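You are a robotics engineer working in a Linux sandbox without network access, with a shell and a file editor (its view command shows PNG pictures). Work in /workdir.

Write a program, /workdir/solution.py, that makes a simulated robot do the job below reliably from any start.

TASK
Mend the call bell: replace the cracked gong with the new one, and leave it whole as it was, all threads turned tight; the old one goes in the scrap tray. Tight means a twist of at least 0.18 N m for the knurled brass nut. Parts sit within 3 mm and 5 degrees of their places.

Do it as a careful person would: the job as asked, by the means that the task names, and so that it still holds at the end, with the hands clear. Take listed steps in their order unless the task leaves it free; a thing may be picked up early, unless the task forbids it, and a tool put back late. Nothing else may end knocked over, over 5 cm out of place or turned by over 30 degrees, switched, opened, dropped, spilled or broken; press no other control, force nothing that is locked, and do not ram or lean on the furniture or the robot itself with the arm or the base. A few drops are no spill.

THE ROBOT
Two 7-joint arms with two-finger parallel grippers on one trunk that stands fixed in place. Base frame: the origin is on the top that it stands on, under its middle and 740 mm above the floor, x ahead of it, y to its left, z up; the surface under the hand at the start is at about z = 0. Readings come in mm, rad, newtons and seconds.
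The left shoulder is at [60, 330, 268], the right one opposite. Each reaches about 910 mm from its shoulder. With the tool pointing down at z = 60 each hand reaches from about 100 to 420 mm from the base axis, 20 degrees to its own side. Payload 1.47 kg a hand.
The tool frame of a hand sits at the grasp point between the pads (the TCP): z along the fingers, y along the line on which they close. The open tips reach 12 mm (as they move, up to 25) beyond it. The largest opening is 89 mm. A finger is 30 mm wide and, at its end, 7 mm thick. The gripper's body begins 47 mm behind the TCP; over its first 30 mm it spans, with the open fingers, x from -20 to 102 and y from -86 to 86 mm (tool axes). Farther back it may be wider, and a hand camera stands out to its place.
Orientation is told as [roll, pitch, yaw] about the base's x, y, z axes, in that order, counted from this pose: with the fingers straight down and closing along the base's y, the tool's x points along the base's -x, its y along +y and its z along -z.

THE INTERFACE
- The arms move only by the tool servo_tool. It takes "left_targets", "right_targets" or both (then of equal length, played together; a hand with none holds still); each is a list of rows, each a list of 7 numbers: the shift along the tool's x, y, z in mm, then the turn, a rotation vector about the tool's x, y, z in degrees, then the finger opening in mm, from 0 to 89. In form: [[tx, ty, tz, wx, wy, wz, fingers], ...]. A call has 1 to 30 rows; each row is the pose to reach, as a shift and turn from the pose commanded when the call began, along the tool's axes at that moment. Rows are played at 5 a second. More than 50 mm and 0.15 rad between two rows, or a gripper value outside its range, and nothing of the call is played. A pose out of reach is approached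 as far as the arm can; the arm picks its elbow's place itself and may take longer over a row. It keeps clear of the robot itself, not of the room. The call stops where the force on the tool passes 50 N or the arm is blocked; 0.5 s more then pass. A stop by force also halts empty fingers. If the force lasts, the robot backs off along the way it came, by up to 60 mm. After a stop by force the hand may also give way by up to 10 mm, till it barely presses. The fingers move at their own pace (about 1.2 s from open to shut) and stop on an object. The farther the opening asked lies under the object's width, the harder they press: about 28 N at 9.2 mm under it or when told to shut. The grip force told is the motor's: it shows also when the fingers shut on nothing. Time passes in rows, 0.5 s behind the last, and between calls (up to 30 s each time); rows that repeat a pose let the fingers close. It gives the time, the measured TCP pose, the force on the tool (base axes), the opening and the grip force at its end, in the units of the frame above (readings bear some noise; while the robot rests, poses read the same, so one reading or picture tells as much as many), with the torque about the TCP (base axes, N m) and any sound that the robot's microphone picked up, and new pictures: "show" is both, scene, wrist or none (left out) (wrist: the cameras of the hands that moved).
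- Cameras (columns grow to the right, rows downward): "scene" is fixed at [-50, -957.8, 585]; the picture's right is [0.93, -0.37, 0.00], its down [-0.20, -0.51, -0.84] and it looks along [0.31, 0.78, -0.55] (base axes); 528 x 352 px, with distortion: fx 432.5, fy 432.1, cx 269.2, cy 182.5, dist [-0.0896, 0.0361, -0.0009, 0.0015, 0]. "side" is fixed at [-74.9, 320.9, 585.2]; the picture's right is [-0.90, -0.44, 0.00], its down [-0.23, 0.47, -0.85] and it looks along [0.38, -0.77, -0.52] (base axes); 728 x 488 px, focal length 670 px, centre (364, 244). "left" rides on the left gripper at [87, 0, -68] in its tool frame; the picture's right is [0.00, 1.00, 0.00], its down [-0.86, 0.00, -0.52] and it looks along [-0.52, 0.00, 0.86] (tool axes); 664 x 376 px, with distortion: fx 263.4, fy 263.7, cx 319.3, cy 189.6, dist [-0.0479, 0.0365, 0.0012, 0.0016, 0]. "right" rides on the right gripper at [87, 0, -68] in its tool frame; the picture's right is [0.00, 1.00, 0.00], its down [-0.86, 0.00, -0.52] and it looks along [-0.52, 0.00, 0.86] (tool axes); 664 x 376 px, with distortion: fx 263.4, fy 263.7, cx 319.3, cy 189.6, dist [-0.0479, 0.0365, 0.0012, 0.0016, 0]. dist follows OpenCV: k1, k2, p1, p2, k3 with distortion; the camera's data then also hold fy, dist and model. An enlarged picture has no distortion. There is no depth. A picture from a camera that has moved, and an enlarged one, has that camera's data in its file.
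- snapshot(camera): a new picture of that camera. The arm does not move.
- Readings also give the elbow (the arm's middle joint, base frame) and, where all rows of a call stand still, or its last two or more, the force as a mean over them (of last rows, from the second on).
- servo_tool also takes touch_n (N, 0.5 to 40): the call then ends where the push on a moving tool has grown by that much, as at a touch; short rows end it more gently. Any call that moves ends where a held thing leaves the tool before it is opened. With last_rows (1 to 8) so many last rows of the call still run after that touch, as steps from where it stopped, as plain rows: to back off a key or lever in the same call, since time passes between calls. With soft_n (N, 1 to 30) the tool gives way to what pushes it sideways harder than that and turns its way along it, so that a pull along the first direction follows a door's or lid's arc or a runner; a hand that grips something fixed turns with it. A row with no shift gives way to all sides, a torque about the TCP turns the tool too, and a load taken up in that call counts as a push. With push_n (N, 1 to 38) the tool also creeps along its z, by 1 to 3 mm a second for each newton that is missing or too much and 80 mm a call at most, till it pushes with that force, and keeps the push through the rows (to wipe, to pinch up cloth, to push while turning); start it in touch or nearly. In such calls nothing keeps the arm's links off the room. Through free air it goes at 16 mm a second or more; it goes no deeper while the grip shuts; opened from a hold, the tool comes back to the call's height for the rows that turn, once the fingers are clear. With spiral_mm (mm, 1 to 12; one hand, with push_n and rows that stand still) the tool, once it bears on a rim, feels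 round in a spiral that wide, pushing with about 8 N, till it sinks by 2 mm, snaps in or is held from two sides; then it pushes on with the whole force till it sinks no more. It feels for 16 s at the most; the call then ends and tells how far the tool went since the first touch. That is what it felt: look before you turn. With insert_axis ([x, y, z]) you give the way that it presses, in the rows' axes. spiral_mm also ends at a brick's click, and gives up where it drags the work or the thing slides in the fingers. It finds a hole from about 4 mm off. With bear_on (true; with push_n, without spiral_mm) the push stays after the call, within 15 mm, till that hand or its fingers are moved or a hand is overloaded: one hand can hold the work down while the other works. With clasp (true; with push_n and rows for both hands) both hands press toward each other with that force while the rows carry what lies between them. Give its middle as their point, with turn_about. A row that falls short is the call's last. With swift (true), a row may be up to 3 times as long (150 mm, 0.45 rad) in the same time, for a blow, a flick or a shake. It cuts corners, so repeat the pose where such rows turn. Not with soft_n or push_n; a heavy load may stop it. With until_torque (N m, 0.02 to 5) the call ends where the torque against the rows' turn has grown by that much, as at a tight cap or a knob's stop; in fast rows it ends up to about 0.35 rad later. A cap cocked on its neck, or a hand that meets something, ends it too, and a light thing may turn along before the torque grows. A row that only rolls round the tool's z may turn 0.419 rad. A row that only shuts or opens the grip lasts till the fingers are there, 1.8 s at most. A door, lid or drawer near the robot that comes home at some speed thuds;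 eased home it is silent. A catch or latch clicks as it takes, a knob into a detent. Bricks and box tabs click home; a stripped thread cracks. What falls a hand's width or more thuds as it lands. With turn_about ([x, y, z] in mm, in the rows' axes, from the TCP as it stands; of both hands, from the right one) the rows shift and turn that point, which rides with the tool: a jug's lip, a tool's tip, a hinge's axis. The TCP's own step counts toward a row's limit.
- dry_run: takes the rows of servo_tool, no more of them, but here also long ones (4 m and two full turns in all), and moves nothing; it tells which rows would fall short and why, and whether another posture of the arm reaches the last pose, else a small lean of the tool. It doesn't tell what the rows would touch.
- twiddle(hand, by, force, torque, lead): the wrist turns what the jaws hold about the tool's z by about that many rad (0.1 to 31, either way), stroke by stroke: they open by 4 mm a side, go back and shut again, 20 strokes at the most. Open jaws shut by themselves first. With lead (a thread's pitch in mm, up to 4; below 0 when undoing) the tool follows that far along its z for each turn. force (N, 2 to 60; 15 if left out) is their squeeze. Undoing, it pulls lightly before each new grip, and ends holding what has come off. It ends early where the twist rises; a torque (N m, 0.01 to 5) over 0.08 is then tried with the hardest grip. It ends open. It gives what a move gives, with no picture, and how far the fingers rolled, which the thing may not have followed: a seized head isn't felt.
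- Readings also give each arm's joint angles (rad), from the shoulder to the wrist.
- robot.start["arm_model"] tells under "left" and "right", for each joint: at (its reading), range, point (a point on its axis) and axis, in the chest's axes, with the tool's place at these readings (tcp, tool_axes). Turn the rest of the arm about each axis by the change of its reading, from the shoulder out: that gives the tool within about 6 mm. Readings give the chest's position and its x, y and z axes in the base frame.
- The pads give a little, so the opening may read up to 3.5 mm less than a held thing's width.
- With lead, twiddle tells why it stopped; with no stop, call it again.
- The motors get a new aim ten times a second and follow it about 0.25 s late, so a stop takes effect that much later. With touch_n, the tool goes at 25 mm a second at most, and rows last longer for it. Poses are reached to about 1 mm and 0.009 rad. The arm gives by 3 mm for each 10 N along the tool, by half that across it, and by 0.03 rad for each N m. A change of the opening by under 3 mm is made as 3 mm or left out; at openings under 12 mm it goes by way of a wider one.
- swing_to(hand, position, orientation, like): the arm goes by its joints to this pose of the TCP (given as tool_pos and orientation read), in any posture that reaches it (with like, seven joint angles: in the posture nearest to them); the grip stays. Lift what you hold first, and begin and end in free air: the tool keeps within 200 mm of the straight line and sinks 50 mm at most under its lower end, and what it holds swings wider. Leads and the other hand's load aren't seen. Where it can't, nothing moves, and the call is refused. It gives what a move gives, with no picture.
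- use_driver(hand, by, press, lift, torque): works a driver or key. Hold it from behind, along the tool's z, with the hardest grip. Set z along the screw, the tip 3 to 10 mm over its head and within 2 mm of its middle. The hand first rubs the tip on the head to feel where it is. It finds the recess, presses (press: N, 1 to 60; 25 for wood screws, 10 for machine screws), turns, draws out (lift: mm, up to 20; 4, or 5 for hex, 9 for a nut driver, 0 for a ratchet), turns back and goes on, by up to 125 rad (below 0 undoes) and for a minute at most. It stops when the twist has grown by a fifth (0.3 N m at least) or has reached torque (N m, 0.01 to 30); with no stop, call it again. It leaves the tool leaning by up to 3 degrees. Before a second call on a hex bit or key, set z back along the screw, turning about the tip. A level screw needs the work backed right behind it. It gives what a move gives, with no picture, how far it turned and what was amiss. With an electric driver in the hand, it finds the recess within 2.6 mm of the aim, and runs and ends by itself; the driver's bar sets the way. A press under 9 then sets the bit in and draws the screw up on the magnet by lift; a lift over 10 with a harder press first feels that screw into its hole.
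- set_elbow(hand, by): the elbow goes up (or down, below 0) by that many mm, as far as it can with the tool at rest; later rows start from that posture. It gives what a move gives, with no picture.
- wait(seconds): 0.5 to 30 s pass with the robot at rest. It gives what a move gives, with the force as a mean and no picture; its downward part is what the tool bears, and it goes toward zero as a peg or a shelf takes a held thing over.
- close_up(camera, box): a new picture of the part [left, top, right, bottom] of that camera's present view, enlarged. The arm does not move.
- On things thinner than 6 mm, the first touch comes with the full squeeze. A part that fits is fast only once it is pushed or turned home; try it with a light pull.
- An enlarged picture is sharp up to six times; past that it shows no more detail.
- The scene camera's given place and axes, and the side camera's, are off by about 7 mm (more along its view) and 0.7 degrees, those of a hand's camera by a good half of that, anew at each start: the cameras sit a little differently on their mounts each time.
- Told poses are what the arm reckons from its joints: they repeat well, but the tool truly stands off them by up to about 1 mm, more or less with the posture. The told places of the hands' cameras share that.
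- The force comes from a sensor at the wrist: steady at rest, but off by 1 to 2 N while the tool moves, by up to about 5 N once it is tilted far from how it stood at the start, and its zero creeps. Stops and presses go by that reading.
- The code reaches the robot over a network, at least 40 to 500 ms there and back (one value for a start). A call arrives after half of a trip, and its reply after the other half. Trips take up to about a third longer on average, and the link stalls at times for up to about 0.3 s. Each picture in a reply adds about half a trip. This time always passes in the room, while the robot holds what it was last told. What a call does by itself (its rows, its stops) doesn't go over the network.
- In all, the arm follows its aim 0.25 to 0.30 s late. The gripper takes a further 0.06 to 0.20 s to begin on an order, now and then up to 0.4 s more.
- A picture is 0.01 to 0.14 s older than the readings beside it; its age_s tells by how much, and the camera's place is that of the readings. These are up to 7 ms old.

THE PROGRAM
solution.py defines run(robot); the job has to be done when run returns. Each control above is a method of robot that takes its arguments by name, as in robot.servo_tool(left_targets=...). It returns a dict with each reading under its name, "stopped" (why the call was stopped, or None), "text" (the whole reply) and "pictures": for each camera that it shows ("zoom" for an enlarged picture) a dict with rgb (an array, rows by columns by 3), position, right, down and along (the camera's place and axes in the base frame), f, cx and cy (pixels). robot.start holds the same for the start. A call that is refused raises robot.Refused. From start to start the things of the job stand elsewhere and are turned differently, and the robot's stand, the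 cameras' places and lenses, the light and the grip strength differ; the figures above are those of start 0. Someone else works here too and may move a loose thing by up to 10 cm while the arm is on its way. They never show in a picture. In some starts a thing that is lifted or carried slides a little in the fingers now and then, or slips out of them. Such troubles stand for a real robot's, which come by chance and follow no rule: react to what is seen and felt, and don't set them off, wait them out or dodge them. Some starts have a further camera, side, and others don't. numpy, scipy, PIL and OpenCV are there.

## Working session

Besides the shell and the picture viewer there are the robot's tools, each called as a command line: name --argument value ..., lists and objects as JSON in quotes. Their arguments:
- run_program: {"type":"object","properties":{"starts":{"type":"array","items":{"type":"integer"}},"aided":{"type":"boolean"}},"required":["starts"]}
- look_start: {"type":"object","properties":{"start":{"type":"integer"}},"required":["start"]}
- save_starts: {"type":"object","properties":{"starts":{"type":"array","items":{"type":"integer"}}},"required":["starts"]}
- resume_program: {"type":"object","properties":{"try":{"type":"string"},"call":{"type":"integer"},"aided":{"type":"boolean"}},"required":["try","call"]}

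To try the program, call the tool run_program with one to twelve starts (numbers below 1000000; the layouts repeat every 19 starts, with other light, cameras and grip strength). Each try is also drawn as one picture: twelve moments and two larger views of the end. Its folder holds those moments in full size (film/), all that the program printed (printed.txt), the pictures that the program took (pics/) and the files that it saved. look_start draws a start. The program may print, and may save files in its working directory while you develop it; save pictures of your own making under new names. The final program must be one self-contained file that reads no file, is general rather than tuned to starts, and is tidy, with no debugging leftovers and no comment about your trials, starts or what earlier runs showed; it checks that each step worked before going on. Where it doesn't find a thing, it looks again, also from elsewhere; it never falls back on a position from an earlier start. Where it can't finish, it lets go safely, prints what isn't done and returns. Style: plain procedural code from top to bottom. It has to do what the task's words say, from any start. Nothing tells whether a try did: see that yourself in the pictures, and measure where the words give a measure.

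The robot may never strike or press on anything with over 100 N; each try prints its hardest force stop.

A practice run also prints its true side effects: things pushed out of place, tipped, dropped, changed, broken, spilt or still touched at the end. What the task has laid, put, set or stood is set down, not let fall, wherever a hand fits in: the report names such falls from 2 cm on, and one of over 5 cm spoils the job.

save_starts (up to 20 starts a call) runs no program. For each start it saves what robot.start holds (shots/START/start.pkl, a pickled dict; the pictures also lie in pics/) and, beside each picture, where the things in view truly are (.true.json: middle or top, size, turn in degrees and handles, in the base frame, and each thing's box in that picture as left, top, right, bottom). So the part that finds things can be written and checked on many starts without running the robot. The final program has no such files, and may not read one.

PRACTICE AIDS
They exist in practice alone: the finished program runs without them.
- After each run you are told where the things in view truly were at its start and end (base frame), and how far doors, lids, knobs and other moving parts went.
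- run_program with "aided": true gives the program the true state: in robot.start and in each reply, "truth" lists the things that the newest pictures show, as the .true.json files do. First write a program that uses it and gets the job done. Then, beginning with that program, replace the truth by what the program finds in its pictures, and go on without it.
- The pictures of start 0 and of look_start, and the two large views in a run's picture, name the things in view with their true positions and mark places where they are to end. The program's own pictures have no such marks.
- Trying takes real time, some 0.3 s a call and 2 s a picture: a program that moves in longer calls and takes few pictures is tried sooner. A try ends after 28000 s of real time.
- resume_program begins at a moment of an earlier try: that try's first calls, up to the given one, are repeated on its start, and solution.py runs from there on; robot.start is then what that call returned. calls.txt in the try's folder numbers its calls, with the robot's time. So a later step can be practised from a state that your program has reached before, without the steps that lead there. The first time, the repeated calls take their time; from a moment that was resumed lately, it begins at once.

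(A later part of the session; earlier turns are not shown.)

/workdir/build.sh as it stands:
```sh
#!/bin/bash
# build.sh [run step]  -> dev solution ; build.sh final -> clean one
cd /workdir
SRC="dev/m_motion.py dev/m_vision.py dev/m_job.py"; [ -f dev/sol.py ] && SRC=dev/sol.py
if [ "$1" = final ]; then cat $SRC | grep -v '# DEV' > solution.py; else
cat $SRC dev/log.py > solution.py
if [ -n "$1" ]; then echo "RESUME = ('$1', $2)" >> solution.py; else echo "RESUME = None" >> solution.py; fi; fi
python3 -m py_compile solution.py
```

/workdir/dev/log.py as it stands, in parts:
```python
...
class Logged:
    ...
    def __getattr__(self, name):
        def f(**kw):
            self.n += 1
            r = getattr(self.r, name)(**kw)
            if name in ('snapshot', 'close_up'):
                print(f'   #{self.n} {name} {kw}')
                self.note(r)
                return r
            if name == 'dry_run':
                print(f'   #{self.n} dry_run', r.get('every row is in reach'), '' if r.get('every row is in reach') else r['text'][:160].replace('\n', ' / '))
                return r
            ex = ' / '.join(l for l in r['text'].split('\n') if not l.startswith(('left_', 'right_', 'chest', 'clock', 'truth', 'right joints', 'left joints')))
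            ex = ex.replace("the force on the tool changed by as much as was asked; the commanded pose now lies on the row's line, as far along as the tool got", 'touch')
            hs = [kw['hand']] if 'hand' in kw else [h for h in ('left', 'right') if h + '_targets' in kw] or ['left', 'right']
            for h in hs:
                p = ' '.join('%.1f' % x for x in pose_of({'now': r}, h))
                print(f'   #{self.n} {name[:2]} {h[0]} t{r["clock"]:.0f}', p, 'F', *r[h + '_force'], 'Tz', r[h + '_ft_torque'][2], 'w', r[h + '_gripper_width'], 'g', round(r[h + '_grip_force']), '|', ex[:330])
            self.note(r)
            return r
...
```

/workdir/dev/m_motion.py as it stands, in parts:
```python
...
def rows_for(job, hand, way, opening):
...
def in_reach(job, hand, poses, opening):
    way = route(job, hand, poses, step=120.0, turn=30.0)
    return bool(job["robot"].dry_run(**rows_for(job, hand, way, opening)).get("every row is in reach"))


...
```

```bash
cd /workdir && cat dev/m_job.py
```

```text
PARTS = {
    "cap": dict(shape="cap", colour="cream", seat=70.6, width=18.0, opening=36.0),
    "nut": dict(shape="nut", colour="brass", seat=56.0, width=25.3, opening=42.0),
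    "collar": dict(shape="collar", colour="red", seat=47.0, width=21.3, opening=38.0),
    "cracked gong": dict(shape="gong", colour="dark", seat=21.0, width=57.7, opening=74.0),
    "new gong": dict(shape="gong", colour="brass", seat=21.0, width=57.7, opening=74.0),
}
PLUNGER_TOP = 79.0
TRAVEL_Z = 130.0
HOLD_TILT, HOLD_OPENING = 67.0, 66.0


def need(condition, trouble):
    if not condition:
        raise RuntimeError(trouble)


def go(job, hand, poses, opening=None, **options):
    reply = move(job, hand, poses, opening, **options)
    need(not reply["stopped"], f"the {hand} hand was stopped: {reply['stopped']}")
    need(np.linalg.norm(reading(job, hand, "tool_pos") - poses[-1][:3]) < 6,
         f"the {hand} hand fell short of its aim")


def settle(job, hand, pose):
    for _ in range(5):
        off = np.linalg.norm(reading(job, hand, "tool_pos") - pose[:3])
        skew = Rotation.from_matrix(tool_axes(job, hand).T @ attitude(*pose[3:])).magnitude()
        if off < 0.35 and skew < 0.005:
            return
        go(job, hand, [pose], pause=1)


def nudge(job, hand, shift=(0, 0, 0), roll=0.0, rows=1, pause=2, **options):
    last = np.array([*(tool_axes(job, hand).T @ shift), 0, 0, roll])
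    shares = [(row + 1) / rows for row in range(rows)] + [1.0] * pause
    targets = [[*(share * last).tolist(), float(job["opening"][hand])] for share in shares]
    return call(job, "servo_tool", **{hand + "_targets": targets}, **options)


def set_fingers(job, hand, opening):
    job["opening"][hand] = opening
    nudge(job, hand, pause=1)
    return float(reading(job, hand, "gripper_width"))


def raised(pose, height):
    return np.array([pose[0], pose[1], max(pose[2], height), pose[3], pose[4]])


def way_to(job, pose):
    return [raised(pose_of(job, job["worker"]), TRAVEL_Z), raised(pose, TRAVEL_Z), np.array(pose)]


def rest_pose(job, hand, angle):
    return np.array([*(shoulder(job, hand) + 235 * heading(angle)), 340, angle, 0])


def outward(hand):
    return 1 if hand == "left" else -1


def make_room(job, place):
    hand = job["holder"]
    if job["way back"] or np.linalg.norm(pose_of(job, hand)[:2] - place[:2]) > 215:
        return
    angle = bearing(pose_of(job, hand)[:2] - shoulder(job, hand))
    while np.linalg.norm(rest_pose(job, hand, angle)[:2] - place[:2]) < 220:
        angle += 5 * outward(hand)
    go(job, hand, [rest_pose(job, hand, angle)])


def travel(job, pose, opening=None):
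    make_room(job, pose)
    go(job, job["worker"], way_to(job, pose), opening, pause=2)


def wide_view(job):
    hand = job["worker"]
    return view_of(job["robot"].snapshot(camera=hand)["pictures"][hand], job["mount"])


def close_view(job, point, radius):
    hand, start = job["worker"], {"now": job["robot"].start}
    view = view_of(start["now"]["pictures"][hand], job["mount"])
    in_tool = (point - reading(job, hand, "tool_pos")) @ tool_axes(job, hand)
    as_at_start = reading(start, hand, "tool_pos") + tool_axes(start, hand) @ in_tool
    size = np.array(view["tone"].shape[1::-1])
    half = np.clip(radius * scale_at(view, as_at_start), 32, size[1] / 2)
    middle = np.clip(project(view, as_at_start), half, size - half)
    box = [int(v) for v in (*(middle - half), *(middle + half))]
    return view_of(job["robot"].close_up(camera=hand, box=box)["pictures"]["zoom"], job["mount"])


def views_around(job, place):
    centre = shoulder(job, job["worker"])
    angle = bearing(place[:2] - centre)
    over = centre + np.clip(np.linalg.norm(place[:2] - centre), 210, 330) * heading(angle)
    for height, roll, tilt in ((320, 0, 25), (280, -110, 0), (280, 110, 0)):
        travel(job, [*over, height, angle + roll * outward(job["worker"]), tilt])
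        yield wide_view(job)


def hand_points(opening):
    half, tip = opening / 2, tip_length(opening)
    boxes = [(-15, 15, half, half + 7, tip - 16, tip), (-15, 15, half, half + 14, tip - 45, tip - 16),
             (-15, 15, half, half + 42, -70, tip - 48), (-22, 22, 0, 50, -85, -47),
             (-37, 37, 0, 50, -150, -88), (-58, -30, 0, 20, -130, -87), (40, 102, 0, 14, -92, -55),
             (-45, 45, 0, 45, -290, -160)]
    points = np.vstack([
        np.stack(np.meshgrid(*[np.linspace(low, high, int((high - low) / 13) + 2)
                               for low, high in np.reshape(box, (3, 2))]), axis=3).reshape(-1, 3)
        for box in boxes])
    return np.vstack([points, points * [1, -1, 1]])


def solid(shape, foot):
    ring = heading(np.arange(0, 360, 8.0)).T
    return np.vstack([np.column_stack([radius * ring, np.full(len(ring), height)])
                      for radius, height in SHAPES[shape]]) + foot


def obstacles(job, but=None, extra=()):
    corners = job["tray"]
    rim = np.linspace(corners, np.roll(corners, 1, axis=0), 30).reshape(-1, 2)
    points = [job["clutter"], *extra]
    points += [np.column_stack([rim, np.full(len(rim), z)]) for z in (2, 10, 20, 30)]
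    points += [solid(PARTS[name]["shape"], foot) for name, foot in job["at"].items() if name != but]
    if but != "bell":
        points.append(solid("base", np.append(job["bell"], 0)))
        points += [solid(part["shape"], np.append(job["bell"], part["seat"])) for part in PARTS.values()]
    return cKDTree(np.vstack(points))


def clearance(tree, points, pose):
    return tree.query(pose[:3] + points @ attitude(*pose[3:]).T, distance_upper_bound=30)[0].clip(0, 30).min()


def map_clutter(job, views):
    points = ground(job["bell"], 380, 5.0, 0.0)
    bare = np.any([sample(colours(view)["table"].astype(np.float32), project(view, points)) > 0.5
                   for view in views], axis=0)
    flat = points[..., :2]
    bare |= np.linalg.norm(flat - job["bell"], axis=2) < 62
    bare |= np.linalg.norm(flat - job["at"]["new gong"][:2], axis=2) < 42
    middle = job["tray"].mean(axis=0)
    sides = np.diff(job["tray"][:3], axis=0)
    bare |= np.all(np.abs((flat - middle) @ sides.T) < 0.62 * np.sum(sides ** 2, axis=1), axis=2)
    depth = 5.0 * ndimage.distance_transform_edt(~bare)
    return np.vstack([points[~bare & (5 + 1.5 * depth >= z)] + z * UP for z in range(2, 200, 10)])


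def find_bell(job):
    robot = job["robot"]
    views = [view_of(picture, job["mount"]) for picture in robot.start["pictures"].values()]
    for hand in ("left", "right"):
        pose = pose_of(job, hand)
        rest = rest_pose(job, hand, bearing(pose[:2] - shoulder(job, hand)))
        go(job, hand, [raised(pose, 340), rest + [0, 0, 0, 0, 20]], 89, pause=1)
        views.append(view_of(robot.snapshot(camera=hand)["pictures"][hand], job["mount"]))
        go(job, hand, [rest], HOLD_OPENING)
    place = spot_bell(views, [300, 0], 750)
    if place is None:
        views += [view_of(robot.snapshot(camera=name)["pictures"][name], job["mount"])
                  for name in robot.start["pictures"]]
        place = spot_bell(views, [300, 0], 750)
    need(place is not None, "the bell is not in sight")
    job["bell"] = place
    job["worker"], job["holder"] = ("right", "left") if place[1] < 0 else ("left", "right")


def survey(job):
    hand, wide, close = job["worker"], [], []
    job["mount"] = np.zeros(6)
    job["opening"][hand] = 89

    def note(view):
        place = spot_bell([view], job["bell"], 160)
        need(place is not None, "the bell is not in sight")
        job["bell"] = place
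        close.append(close_view(job, np.append(place, 25.0), 68))

    for view in views_around(job, job["bell"]):
        wide.append(view)
        note(view)
    angle = bearing(job["bell"] - shoulder(job, hand))
    for roll in (120, 0, -120):
        travel(job, [*job["bell"], 140, angle + roll * outward(hand), 0])
        note(wide_view(job))
    job["mount"], job["bell"] = calibrate(close, job["bell"])
    wide = [remounted(view, job["mount"]) for view in wide]
    gongs = [peak for view in wide for peak in spot(view, "gong", "brass", job["bell"], 400)]
    trays = [spot_tray(view, job["bell"], 420) for view in wide]
    trays = [tray for tray in trays if tray is not None]
    need(gongs, "the new gong is not in sight")
    need(trays, "the scrap tray is not in sight")
    job["at"]["new gong"] = np.append(max(gongs, key=lambda peak: peak[0])[1], 0.0)
    job["tray"] = trays[0]
    job["clutter"] = map_clutter(job, wide)
    print("SURVEY", job["mount"].round(2), job["bell"].round(2), job["at"], job["tray"].mean(axis=0))  # DEV


def calibrate(views, bell):
    spread = np.array([3, 3, 4, 0.3, 0.3, 0.3])
    centres = [project(view, trace(view, "base", [*bell, 0], 18, slack=0.06)["foot"]) for view in views]

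    def centre_misfit(x):
        foot = np.append(x[6:], 0)
        return np.concatenate([x[:6] / spread] + [
            2 * (project(remounted(view, x[:6]), foot) - centre) / scale_at(view, foot)
            for view, centre in zip(views, centres)])

    def edge_misfit(x):
        misfits = [x[:6] / spread]
        for view, height, seen in traces:
            foot = np.append(x[6:], height)
            gaps = project(remounted(view, x[:6]), foot + seen["points"]) - seen["edges"]
            misfits.append(1.25 * np.sum(gaps * seen["normals"], axis=1) / scale_at(view, foot))
        return np.concatenate(misfits)

    x = least_squares(centre_misfit, np.append(np.zeros(6), bell)).x
    for _ in range(3):
        traces = [(view, height, trace(remounted(view, x[:6]), shape, [*x[6:], height], 1.5))
                  for view in views for shape, height in (("base", 0.0), ("cap", 71.0))]
        traces = [entry for entry in traces if entry[2]["share"] > 0.4]
        need(len(traces) >= len(views), "the bell's outline is unclear")
        fit = least_squares(edge_misfit, x)
        x = fit.x
    print("CALIB", np.std(fit.fun[6:]) / 1.25, [round(e[2]["share"], 2) for e in traces])  # DEV
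    need(np.std(fit.fun[6:]) < 0.8, "the views of the bell disagree")
    return x[:6], x[6:]


def check_bell(job, share=0.5):
    view = close_view(job, np.append(job["bell"], 30.0), 68)
    seen = trace(view, "base", [*job["bell"], 0], 9)
    print("BELL", seen["foot"].round(2), round(seen["share"], 2), round(seen["swell"], 2))  # DEV
    if seen["share"] >= share:
        job["bell"] = seen["foot"][:2]
    return seen["share"] >= share


def hover_over_bell(job, opening=None):
    for _ in range(3):
        travel(job, [*job["bell"], TRAVEL_Z, job["azimuth"], 0], opening)
        if check_bell(job):
            return
        place = spot_bell([wide_view(job)], job["bell"], 160)
        if place is None:
            place = spot_bell(list(views_around(job, job["bell"])), job["bell"], 250)
        need(place is not None, "the bell is not in sight")
        job["bell"] = place
    need(False, "the bell's outline is unclear")


def holding_pose(job, azimuth, back, height):
    axes = attitude(azimuth, HOLD_TILT)
    corner = np.append(job["bell"] - back * heading(azimuth), height)
    return np.array([*(corner + axes @ [15, 0, -tip_length(HOLD_OPENING)]), azimuth, HOLD_TILT])


def choose_azimuth(job):
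    hand = job["holder"]
    tree, points = obstacles(job, but="bell"), hand_points(HOLD_OPENING)
    angle = bearing(job["bell"] - shoulder(job, hand))

    def merit(skew):
        azimuth = angle - skew * outward(hand)
        room = min(clearance(tree, points, holding_pose(job, azimuth, back, height))
                   for back, height in ((10, 11), (20, 11), (50, 35)))
        print("   skew", skew, round(room, 1), end=";")  # DEV
        return min(room, 14) - 0.1 * abs(skew - 27)

    job["azimuth"] = angle - max([*range(18, 57, 3), *range(-18, -34, -3)], key=merit) * outward(hand)
    print("AZ", job["azimuth"], angle)  # DEV


def hold_base(job, back, force):
    worker, hand = job["worker"], job["holder"]
    hover_over_bell(job, 40)
    choose_azimuth(job)
    azimuth = job["azimuth"]
    travel(job, [*(job["bell"] + 60 * heading(azimuth)), 200, azimuth, 0], 80)
    if not job["way back"]:
        angle = bearing(job["bell"] - shoulder(job, hand))
        side = np.sign(wrap(angle - azimuth)) * outward(hand)
        like = np.array([-outward(hand) * np.radians(angle), 0.3, 0, 2.2, 2.4 * side, 0.7, -2.6 * side])
        low = posture_for(job, hand, holding_pose(job, azimuth, 60, 100), like)
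        for joints in ([low[0], -0.6, 0, 2.8, 0, 0.3, 0], [low[0], -0.6, 0, 2.8, low[4], 0.3, low[6]], low):
            job["way back"].append(reading(job, hand, "joint angles"))
            need(not swing(job, hand, joints)["stopped"], "the holding arm was stopped")
    need(check_bell(job, 0.3), "the bell has moved")
    go(job, hand, [holding_pose(job, azimuth, 50, 55)], HOLD_OPENING, step=15)
    go(job, hand, [holding_pose(job, azimuth, 45, 35), holding_pose(job, azimuth, back, 22)],
       step=5, pause=2, touch_n=6)
    idle = reading(job, hand, "force")
    target = holding_pose(job, azimuth, back, 4)
    touched = move(job, hand, [target], step=1.5, touch_n=3)["stopped"]
    need(touched and pose_of(job, hand)[2] - target[2] < 13, "the holding hand missed the base")
    for _ in range(9):
        push = reading(job, hand, "force") - idle
        if abs(push[2] - force) < 1.5 and np.linalg.norm(push[:2]) < 3:
            break
        job["opening"][hand] = float(reading(job, hand, "gripper_width"))
        nudge(job, hand, [*(0.2 * push[:2]), np.clip(0.6 * (push[2] - force), -5, 5)])
    need(reading(job, hand, "force")[2] - idle[2] > 0.6 * force, "the base is not held down")


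def release_base(job):
    worker, hand = job["worker"], job["holder"]
    if not job["way back"]:
        return
    azimuth = job["azimuth"]
    travel(job, [*(job["bell"] + 60 * heading(azimuth)), 200, azimuth, 0])
    pose = pose_of(job, hand)
    if pose[2] < 110:
        back = np.array([*(-heading(pose[3])), 0, 0, 0])
        move(job, hand, [raised(pose, pose[2] + 30)], HOLD_OPENING + 6, step=5)
        move(job, hand, [raised(pose + 35 * back, 70), raised(pose + 45 * back, 122)], step=15)
    while job["way back"]:
        need(not swing(job, hand, job["way back"][-1])["stopped"], "the holding arm was stopped")
        job["way back"].pop()
    job["opening"][hand] = HOLD_OPENING


def grasp_pose(name, foot, azimuth, tilt):
    along = -np.clip(0.75 * tilt, -9, 9)
    height = 2.2 + (15 - abs(along)) * abs(heading(tilt)[1]) * 0.8
    pad = np.array([along, 0, tip_length(PARTS[name]["width"])])
    return np.array([*(foot + height * UP - attitude(azimuth, tilt) @ pad), azimuth, tilt])


def best_reachable(job, options, opening):
    hand = job["worker"]
    centre = shoulder(job, hand)
    tested = 0
    for merit, pose in sorted(options, key=lambda option: -option[0]):
        wrist = pose[:2] - 250 * attitude(*pose[3:])[:2, 2]
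        if np.linalg.norm(wrist - centre) < 212 or abs(wrap(pose[3] - bearing(pose[:2] - centre))) > 165:
            continue
        make_room(job, pose)
        if in_reach(job, hand, way_to(job, pose), opening):
            print("CHOSE", round(merit, 1), pose.round(1))  # DEV
            return pose
        tested += 1
        need(tested < 40, "the place is out of reach")
    need(False, "there is no room for the hand")


def examine(job, name, view, around, span):
    part = PARTS[name]
    for score, place in spot(view, part["shape"], part["colour"], around, span)[:3]:
        foot = np.append(place, 0.0)
        radius = SHAPES[part["shape"]][0][0]
        seen = trace(close_view(job, foot + 7 * UP, radius + 16), part["shape"], foot, 9)
        print("SEEN", name, round(float(score), 2), seen["foot"].round(2), round(seen["share"], 2), round(seen["swell"], 2))  # DEV
        if seen["share"] > 0.55 and abs(seen["swell"]) < 0.9:
            job["at"][name] = seen["foot"]
            return True
    return False


def search(job, name):
    for around in (job["at"].get(name, job["bell"]), job["bell"], job["tray"].mean(axis=0)):
        for view in views_around(job, around):
            if examine(job, name, view, around, 330):
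                return True
    return False


def close_on(job, name, foot):
    hand, part = job["worker"], PARTS[name]
    width = set_fingers(job, hand, 0)
    need(abs(width - part["width"]) < 2, f"the fingers did not close on the {name}")
    offset = (foot - reading(job, hand, "tool_pos")) @ tool_axes(job, hand)
    job["held"] = dict(name=name, foot=offset * [1, 0, 1], tilt=round(pose_of(job, hand)[4] / 4) * 4)
    job["at"].pop(name, None)
    print("HELD", offset.round(2))  # DEV


def pick_up(job, name):
    hand, part = job["worker"], PARTS[name]
    job["opening"][hand] = part["opening"]
    need(name in job["at"] or search(job, name), f"the {name} is not in sight")
    points = hand_points(part["opening"])
    for _ in range(4):
        foot, tree = job["at"][name], obstacles(job, but=name)
        options = []
        for turn in range(-180, 180, 15):
            for tilt in (0, -8, 8, -16, 16, -24, 24):
                pose = grasp_pose(name, foot, job["azimuth"] + turn, tilt)
                room = clearance(tree, points, pose)
                if room > 3:
                    options.append((min(room, 15) - 0.02 * abs(turn) - 0.4 * abs(tilt), pose))
        pose = best_reachable(job, options, part["opening"])
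        travel(job, raised(pose, TRAVEL_Z))
        need(examine(job, name, wide_view(job), foot, 130) or search(job, name),
             f"the {name} is not in sight")
        if np.linalg.norm(job["at"][name] - foot) < 10:
            break
    pose = grasp_pose(name, job["at"][name], *pose[3:])
    travel(job, raised(pose, pose[2] + 40))
    go(job, hand, [pose], step=5, pause=2, touch_n=4)
    for _ in range(3):
        foot = job["at"][name]
        view = close_view(job, foot + 7 * UP, part["width"] / 2 + 12)
        seen = trace(view, part["shape"], foot, 4)
        print("NEAR", name, seen["foot"].round(2), round(seen["share"], 2), round(seen["swell"], 2))  # DEV
        need(seen["share"] > 0.5, f"the {name} is no longer between the fingers")
        job["at"][name] = seen["foot"]
        pose = grasp_pose(name, seen["foot"], *pose[3:])
        if np.linalg.norm(pose[:3] - reading(job, hand, "tool_pos")) < 0.5:
            break
        settle(job, hand, pose)
    close_on(job, name, job["at"][name])
    look_in_hand(job)  # DEV
    go(job, hand, [raised(pose, pose[2] + 15)], step=8)


def look_in_hand(job):
    hand, held = job["worker"], job["held"]
    part = PARTS[held["name"]]
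    place, axes = reading(job, hand, "tool_pos"), tool_axes(job, hand)
    foot = place + axes @ held["foot"]
    seen = trace(close_view(job, foot + 7 * UP, part["width"] / 2 + 14), part["shape"], foot, 2)
    print("INHAND", held["name"], ((seen["foot"] - foot) @ axes).round(2), round(seen["share"], 2), round(seen["swell"], 2))  # DEV
    return seen


def placing_pose(job, foot, azimuth):
    held = job["held"]
    return np.array([*(foot - attitude(azimuth, held["tilt"]) @ held["foot"]), azimuth, held["tilt"]])


def let_go(job):
    hand, name = job["worker"], job["held"]["name"]
    foot = reading(job, hand, "tool_pos") + tool_axes(job, hand) @ job["held"]["foot"]
    set_fingers(job, hand, PARTS[name]["opening"] - 3)
    job["held"] = None
    pose = pose_of(job, hand)
    go(job, hand, [raised(pose, pose[2] + 30), raised(pose, TRAVEL_Z)], step=20, pause=1)
    return foot


def set_down(job, pose, floor):
    hand, name = job["worker"], job["held"]["name"]
    travel(job, raised(pose, pose[2] + 45))
    move(job, hand, [raised(pose, pose[2] + 12)], step=5, touch_n=3)
    touched = job["now"]["stopped"] or move(job, hand, [pose - [0, 0, 7, 0, 0]], step=1.2, touch_n=2)["stopped"]
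    need(touched and pose_of(job, hand)[2] - pose[2] < 10, f"the {name} came down on something else")
    job["at"][name] = np.append(let_go(job)[:2], floor)


def park(job):
    held = job["held"]
    name, part = held["name"], PARTS[held["name"]]
    lane = holding_pose(job, job["azimuth"], 15, 12)
    tree = obstacles(job, extra=[lane[:3] + hand_points(HOLD_OPENING) @ attitude(*lane[3:]).T])
    points = np.vstack([hand_points(part["opening"]), solid(part["shape"], 0) * [1, 1, -1] + held["foot"]])
    options = []
    for distance in range(85, 180, 15):
        for angle in range(0, 360, 10):
            for turn in (0, -30, 30):
                foot = np.append(job["bell"] + distance * heading(angle), 0)
                pose = placing_pose(job, foot, job["azimuth"] + turn)
                room = clearance(tree, points, pose)
                if room > 8:
                    options.append((min(room, 26) - 0.08 * distance - 0.1 * abs(turn), pose))
    set_down(job, best_reachable(job, options, 0), 0.0)
    need(examine(job, name, wide_view(job), job["at"].pop(name), 60), f"the {name} is not where it was set")


def grip_on_bell(job, name, turn=0.0, rise=0.0):
    hand, part = job["worker"], PARTS[name]
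    hover_over_bell(job, part["opening"])
    for _ in range(2):
        foot = np.append(job["bell"], part["seat"] + rise)
        pose = grasp_pose(name, foot, job["azimuth"] + turn, 0)
        go(job, hand, [raised(pose, pose_of(job, hand)[2]), pose], step=5, pause=2, touch_n=5)
        need(check_bell(job, 0.25), "the bell has moved")
        if np.linalg.norm(job["bell"] - foot[:2]) < 1:
            break
    settle(job, hand, pose)
    idle = reading(job, hand, "force"), reading(job, hand, "ft_torque")[2]
    close_on(job, name, foot)
    return idle


def lift_off(job):
    hand = job["worker"]
    go(job, hand, [raised(pose_of(job, hand), PLUNGER_TOP + 34)], step=5, touch_n=6)


def pull_cap(job):
    hand = job["worker"]
    hold_base(job, 10, 18)
    idle, _ = grip_on_bell(job, "cap")
    for _ in range(10):
        nudge(job, hand, 2 * UP, rows=2)
        if pose_of(job, hand)[2] > 108:
            break
    need(reading(job, hand, "gripper_width") > 15, "the fingers slid off the cap")
    need(idle[2] - reading(job, hand, "force")[2] < 4, "the cap does not come off")
    park(job)


def loosen_nut(job):
    hand = job["worker"]
    for _ in range(4):
        _, idle = grip_on_bell(job, "nut", -18)
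        job["held"] = None
        for _ in range(6):
            nudge(job, hand, roll=-6, rows=2)
        twist = abs(reading(job, hand, "ft_torque")[2] - idle)
        set_fingers(job, hand, PARTS["nut"]["opening"])
        if twist < 0.07:
            return
    need(False, "the nut does not come loose")


def unscrew_nut(job):
    hand = job["worker"]
    grip_on_bell(job, "nut")
    held, job["held"] = job["held"], None
    for _ in range(8):
        reply = call(job, "twiddle", hand=hand, by=-31, force=25, lead=-1.25)
        if "come off" in (reply["stopped"] or ""):
            break
    need("come off" in (reply["stopped"] or ""), "the nut does not come off")
    job["held"] = held
    lift_off(job)
    park(job)


def take_collar(job):
    grip_on_bell(job, "collar")
    lift_off(job)
    park(job)


def find_tray(job):
    middle = job["tray"].mean(axis=0)
    angle = bearing(middle - shoulder(job, job["worker"]))
    travel(job, [*middle, 190, angle, 20])
    tray = spot_tray(wide_view(job), middle, 220)
    print("TRAY", tray)  # DEV
    need(tray is not None, "the scrap tray is not in sight")
    job["tray"] = tray


def scrap_gong(job):
    job["opening"][job["worker"]] = 89
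    find_tray(job)
    grip_on_bell(job, "cracked gong")
    lift_off(job)
    tree, points = obstacles(job), hand_points(PARTS["cracked gong"]["opening"])
    foot = np.append(job["tray"].mean(axis=0), 4.0)
    poses = [placing_pose(job, foot, job["azimuth"] + turn) for turn in range(-180, 180, 15)]
    options = [(min(clearance(tree, points, pose), 12) - 0.02 * abs(pose[3] - job["azimuth"]), pose)
               for pose in poses]
    set_down(job, best_reachable(job, options, 0), 4.0)


def thread_on(job, name, height):
    hand = job["worker"]
    pick_up(job, name)
    travel(job, placing_pose(job, np.append(job["bell"], PLUNGER_TOP + 14), job["azimuth"]))
    need(check_bell(job, 0.35), "the bell has moved")
    look_in_hand(job)
    settle(job, hand, placing_pose(job, np.append(job["bell"], PLUNGER_TOP + 3), job["azimuth"]))
    check_bell(job, 0.35)  # DEV
    target = placing_pose(job, np.append(job["bell"], height), job["azimuth"])
    for _ in range(3):
        drop = pose_of(job, hand)[2] - target[2]
        nudge(job, hand, -(drop + 4) * UP, rows=min(int(drop / 1.5) + 3, 30), pause=0, touch_n=4)
        print("LANDED", name, round(pose_of(job, hand)[2] - target[2], 2), (pose_of(job, hand) - target)[:2].round(2))  # DEV
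        if pose_of(job, hand)[2] - target[2] < 1.3:
            return
    need(False, f"the {name} does not go down the post")


def fit_loose(job, name):
    thread_on(job, name, PARTS[name]["seat"])
    let_go(job)


def screw_nut(job):
    hand = job["worker"]
    thread_on(job, "nut", 63.3)
    job["held"] = None
    for _ in range(7):
        reply = call(job, "twiddle", hand=hand, by=31, force=25, lead=1.25, torque=0.08)
        if reply["stopped"]:
            break
    set_fingers(job, hand, PARTS["nut"]["opening"])
    need(reply["stopped"], "the nut does not run down")


def tighten_nut(job):
    hand = job["worker"]
    hold_base(job, 20, 11)
    best = 0.0
    for _ in range(3):
        _, idle = grip_on_bell(job, "nut", 20)
        job["held"] = None
        for _ in range(13):
            nudge(job, hand, roll=3, rows=2)
            best = max(best, abs(reading(job, hand, "ft_torque")[2] - idle))
            if best > 0.275:
                break
        print("TWIST", best)  # DEV
        set_fingers(job, hand, PARTS["nut"]["opening"])
        if best > 0.275:
            break
    release_base(job)
    need(best > 0.2, "the nut is not tight")


def fit_cap(job):
    hand = job["worker"]
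    thread_on(job, "cap", 71.8)
    let_go(job)
    hover_over_bell(job, 0)
    go(job, hand, [[*job["bell"], 115, job["azimuth"], 0]], pause=5)
    idle = reading(job, hand, "force")
    nudge(job, hand, -9 * UP, rows=9, pause=0, touch_n=4)
    for _ in range(12):
        push = reading(job, hand, "force") - idle
        if "snap" in job["now"]["text"] or push[2] > 38:
            break
        nudge(job, hand, [*(0.12 * push[:2]), -1.5], rows=2)
    need("snap" in job["now"]["text"], "the cap does not snap home")
    nudge(job, hand, 20 * UP, rows=3)
    hover_over_bell(job, 40)


def run(robot):
    job = {"robot": robot, "now": dict(robot.start), "arms": robot.start["arm_model"],
           "opening": {"left": 89, "right": 89}, "mount": np.zeros(6), "at": {}, "held": None,
           "way back": []}
    steps = [(find_bell,), (survey,), (choose_azimuth,), (pull_cap,), (loosen_nut,), (release_base,),
             (unscrew_nut,), (take_collar,), (scrap_gong,), (fit_loose, "new gong"), (fit_loose, "collar"),
             (screw_nut,), (tighten_nut,), (fit_cap,)]
    for index, (step, *arguments) in enumerate(steps):
        if dev_step(job, index, step, arguments): continue  # DEV
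        for attempt in range(3):
            try:
                step(job, *arguments)
                break
            except RuntimeError as trouble:
                print("TROUBLE", trouble)
                dev_trouble(job)  # DEV
                if job["held"] or "no longer between" not in str(trouble) and "as much as was asked" not in str(trouble):
                    return
    hand = job["worker"]
    travel(job, rest_pose(job, hand, bearing(job["bell"] - shoulder(job, hand))))
    print("DONE")
```

```bash
cd /workdir && python3 - <<'E'
import re
s=open('dev/m_motion.py').read()
s=s.replace('''    return bool(job["robot"].dry_run(**rows_for(job, hand, way, opening)).get("every row is in reach"))''','''    return "every row is in reach" in job["robot"].dry_run(**rows_for(job, hand, way, opening))["text"]''')
open('dev/m_motion.py','w').write(s)
s=open('dev/log.py').read()
s=s.replace("""r.get('every row is in reach'), '' if r.get('every row is in reach') else r['text'][:160]""","r['text'][:160]")
open('dev/log.py','w').write(s)
E
grep -n "STEP\|SURVEY\|CALIB\|AZ" runs/024_start3/log.txt | cut -c1-500; ./build.sh; cat dev/v.py
```

```text
2:STEP 0 find_bell after call 0
9:STEP 1 survey after call 6
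29:CALIB 0.3511432317049711 [np.float64(1.0), np.float64(0.85), np.float64(1.0), np.float64(1.0), np.float64(1.0), np.float64(0.79), np.float64(0.86), np.float64(0.99), np.float64(0.9), np.float64(1.0), np.float64(0.93), np.float64(1.0)]
30:SURVEY [ 1.38  2.83 -0.07  0.08  0.29 -0.35] [ 319.81 -380.81] {'new gong': array([ 293.18468415, -251.55633438,    0.        ])} [ 271.26715088 -585.96868896]
31:STEP 2 choose_azimuth after call 25
32:   skew 18 1.4;   skew 21 0.9;   skew 24 1.7;   skew 27 1.6;   skew 30 4.7;   skew 33 7.5;   skew 36 7.6;   skew 39 10.7;   skew 42 12.7;   skew 45 16.7;   skew 48 16.2;   skew 51 15.1;   skew 54 14.7;   skew -18 7.6;   skew -21 9.1;   skew -24 11.6;   skew -27 15.2;   skew -30 16.3;   skew -33 15.5;AZ -114.92193309727125 -69.92193309727125
33:STEP 3 pull_cap after call 25
38:   skew 18 1.4;   skew 21 0.9;   skew 24 1.7;   skew 27 1.6;   skew 30 4.7;   skew 33 7.5;   skew 36 7.5;   skew 39 10.7;   skew 42 12.7;   skew 45 16.7;   skew 48 16.2;   skew 51 15.1;   skew 54 14.7;   skew -18 7.6;   skew -21 9.1;   skew -24 11.6;   skew -27 15.2;   skew -30 16.3;   skew -33 15.5;AZ -114.92206694134269 -69.92206694134269
import sys; sys.path.insert(0,'.')
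from dev.pio import *
from tr import truth,start
exec(open('dev/m_motion.py').read()); exec(open('dev/m_vision.py').read())
np.set_printoptions(precision=2,suppress=True,linewidth=200)
def img(v,g=0.7): return np.ascontiguousarray((255*(np.clip(np.exp(v['tone'])-12,0,255)/255)**g).astype(np.uint8)[:,:,::-1])
def dots(im,U,col):
    for u in U: cv2.circle(im,(int(round(u[0])),int(round(u[1]))),1,col,-1)
def grid(ims,n,out='pics/m.png',W=1600):
    h=max(i.shape[0] for i in ims);w=max(i.shape[1] for i in ims);R=(len(ims)+n-1)//n
    M=np.zeros((R*h,n*w,3),np.uint8)
    for k,i in enumerate(ims): M[k//n*h:k//n*h+i.shape[0],k%n*w:k%n*w+i.shape[1]]=i
    if M.shape[1]>W: M=cv2.resize(M,None,fx=W/M.shape[1],fy=W/M.shape[1],interpolation=cv2.INTER_AREA)
    cv2.imwrite(out,M)
def snum(d): return int(d.rstrip('/').split('start')[-1])
```

run_program --starts '[3]' --aided true

```text
start 3: the program ran to its end; ended at 579 s after 228 calls; force stops 0; side effects: cb collar is still touched; picture: runs/025_start3/film.png
truly, at the start (base frame, mm): gong middle [293.0, -249.0, 13.0], turned -54.0 degrees; red collar middle [320.0, -380.0, 51.0], turned -90.0 degrees; knurled brass nut middle [320.0, -380.0, 61.0], turned -90.0 degrees; cream plunger cap middle [320.0, -380.0, 77.0], turned -90.0 degrees; cracked gong middle [320.0, -380.0, 34.0], turned -90.0 degrees; scrap top [270.0, -589.0, 4.0], turned -112.0 degrees; black bell base middle [320.0, -380.0, 40.0], turned -90.0 degrees; brown cover frame middle [350.0, -5.0, 5.0], turned -3.0 degrees; scrap tray middle [270.0, -589.0, 15.0], turned -112.0 degrees; red lens middle [360.0, 125.0, 6.0], turned -90.0 degrees; green fuse carrier middle [440.0, 150.0, 11.0], turned -91.0 degrees; call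 bell leaflet middle [591.0, -393.0, 133.0], turned -83.0 degrees; brown fan knob middle [245.0, 125.0, 7.0], turned -92.0 degrees
truly, at the end (base frame, mm): gong middle [196.0, -239.0, 13.0], turned -56.0 degrees; red collar middle [320.0, -381.0, 71.0], turned -86.0 degrees; knurled brass nut middle [320.0, -482.0, 5.0], turned 115.0 degrees; cream plunger cap middle [245.0, -445.0, 7.0], turned -89.0 degrees; cracked gong middle [272.0, -590.0, 17.0], turned -132.0 degrees; scrap top [270.0, -589.0, 4.0], turned -112.0 degrees; black bell base middle [319.0, -380.0, 40.0], turned -88.0 degrees; scrap tray middle [270.0, -589.0, 15.0], turned -112.0 degrees; call bell leaflet middle [591.0, -393.0, 133.0], turned -83.0 degrees; brown fan knob middle [245.0, 125.0, 7.0], turned -92.0 degrees; red lens middle [360.0, 125.0, 6.0], turned -90.0 degrees; brown cover frame middle [350.0, -5.0, 5.0], turned -3.0 degrees; green fuse carrier middle [440.0, 150.0, 11.0], turned -91.0 degrees
TROUBLE the new gong is no longer between the fingers
TROUBLE the new gong is no longer between the fingers
TROUBLE the new gong is no longer between the fingers
TROUBLE the collar does not go down the post
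```

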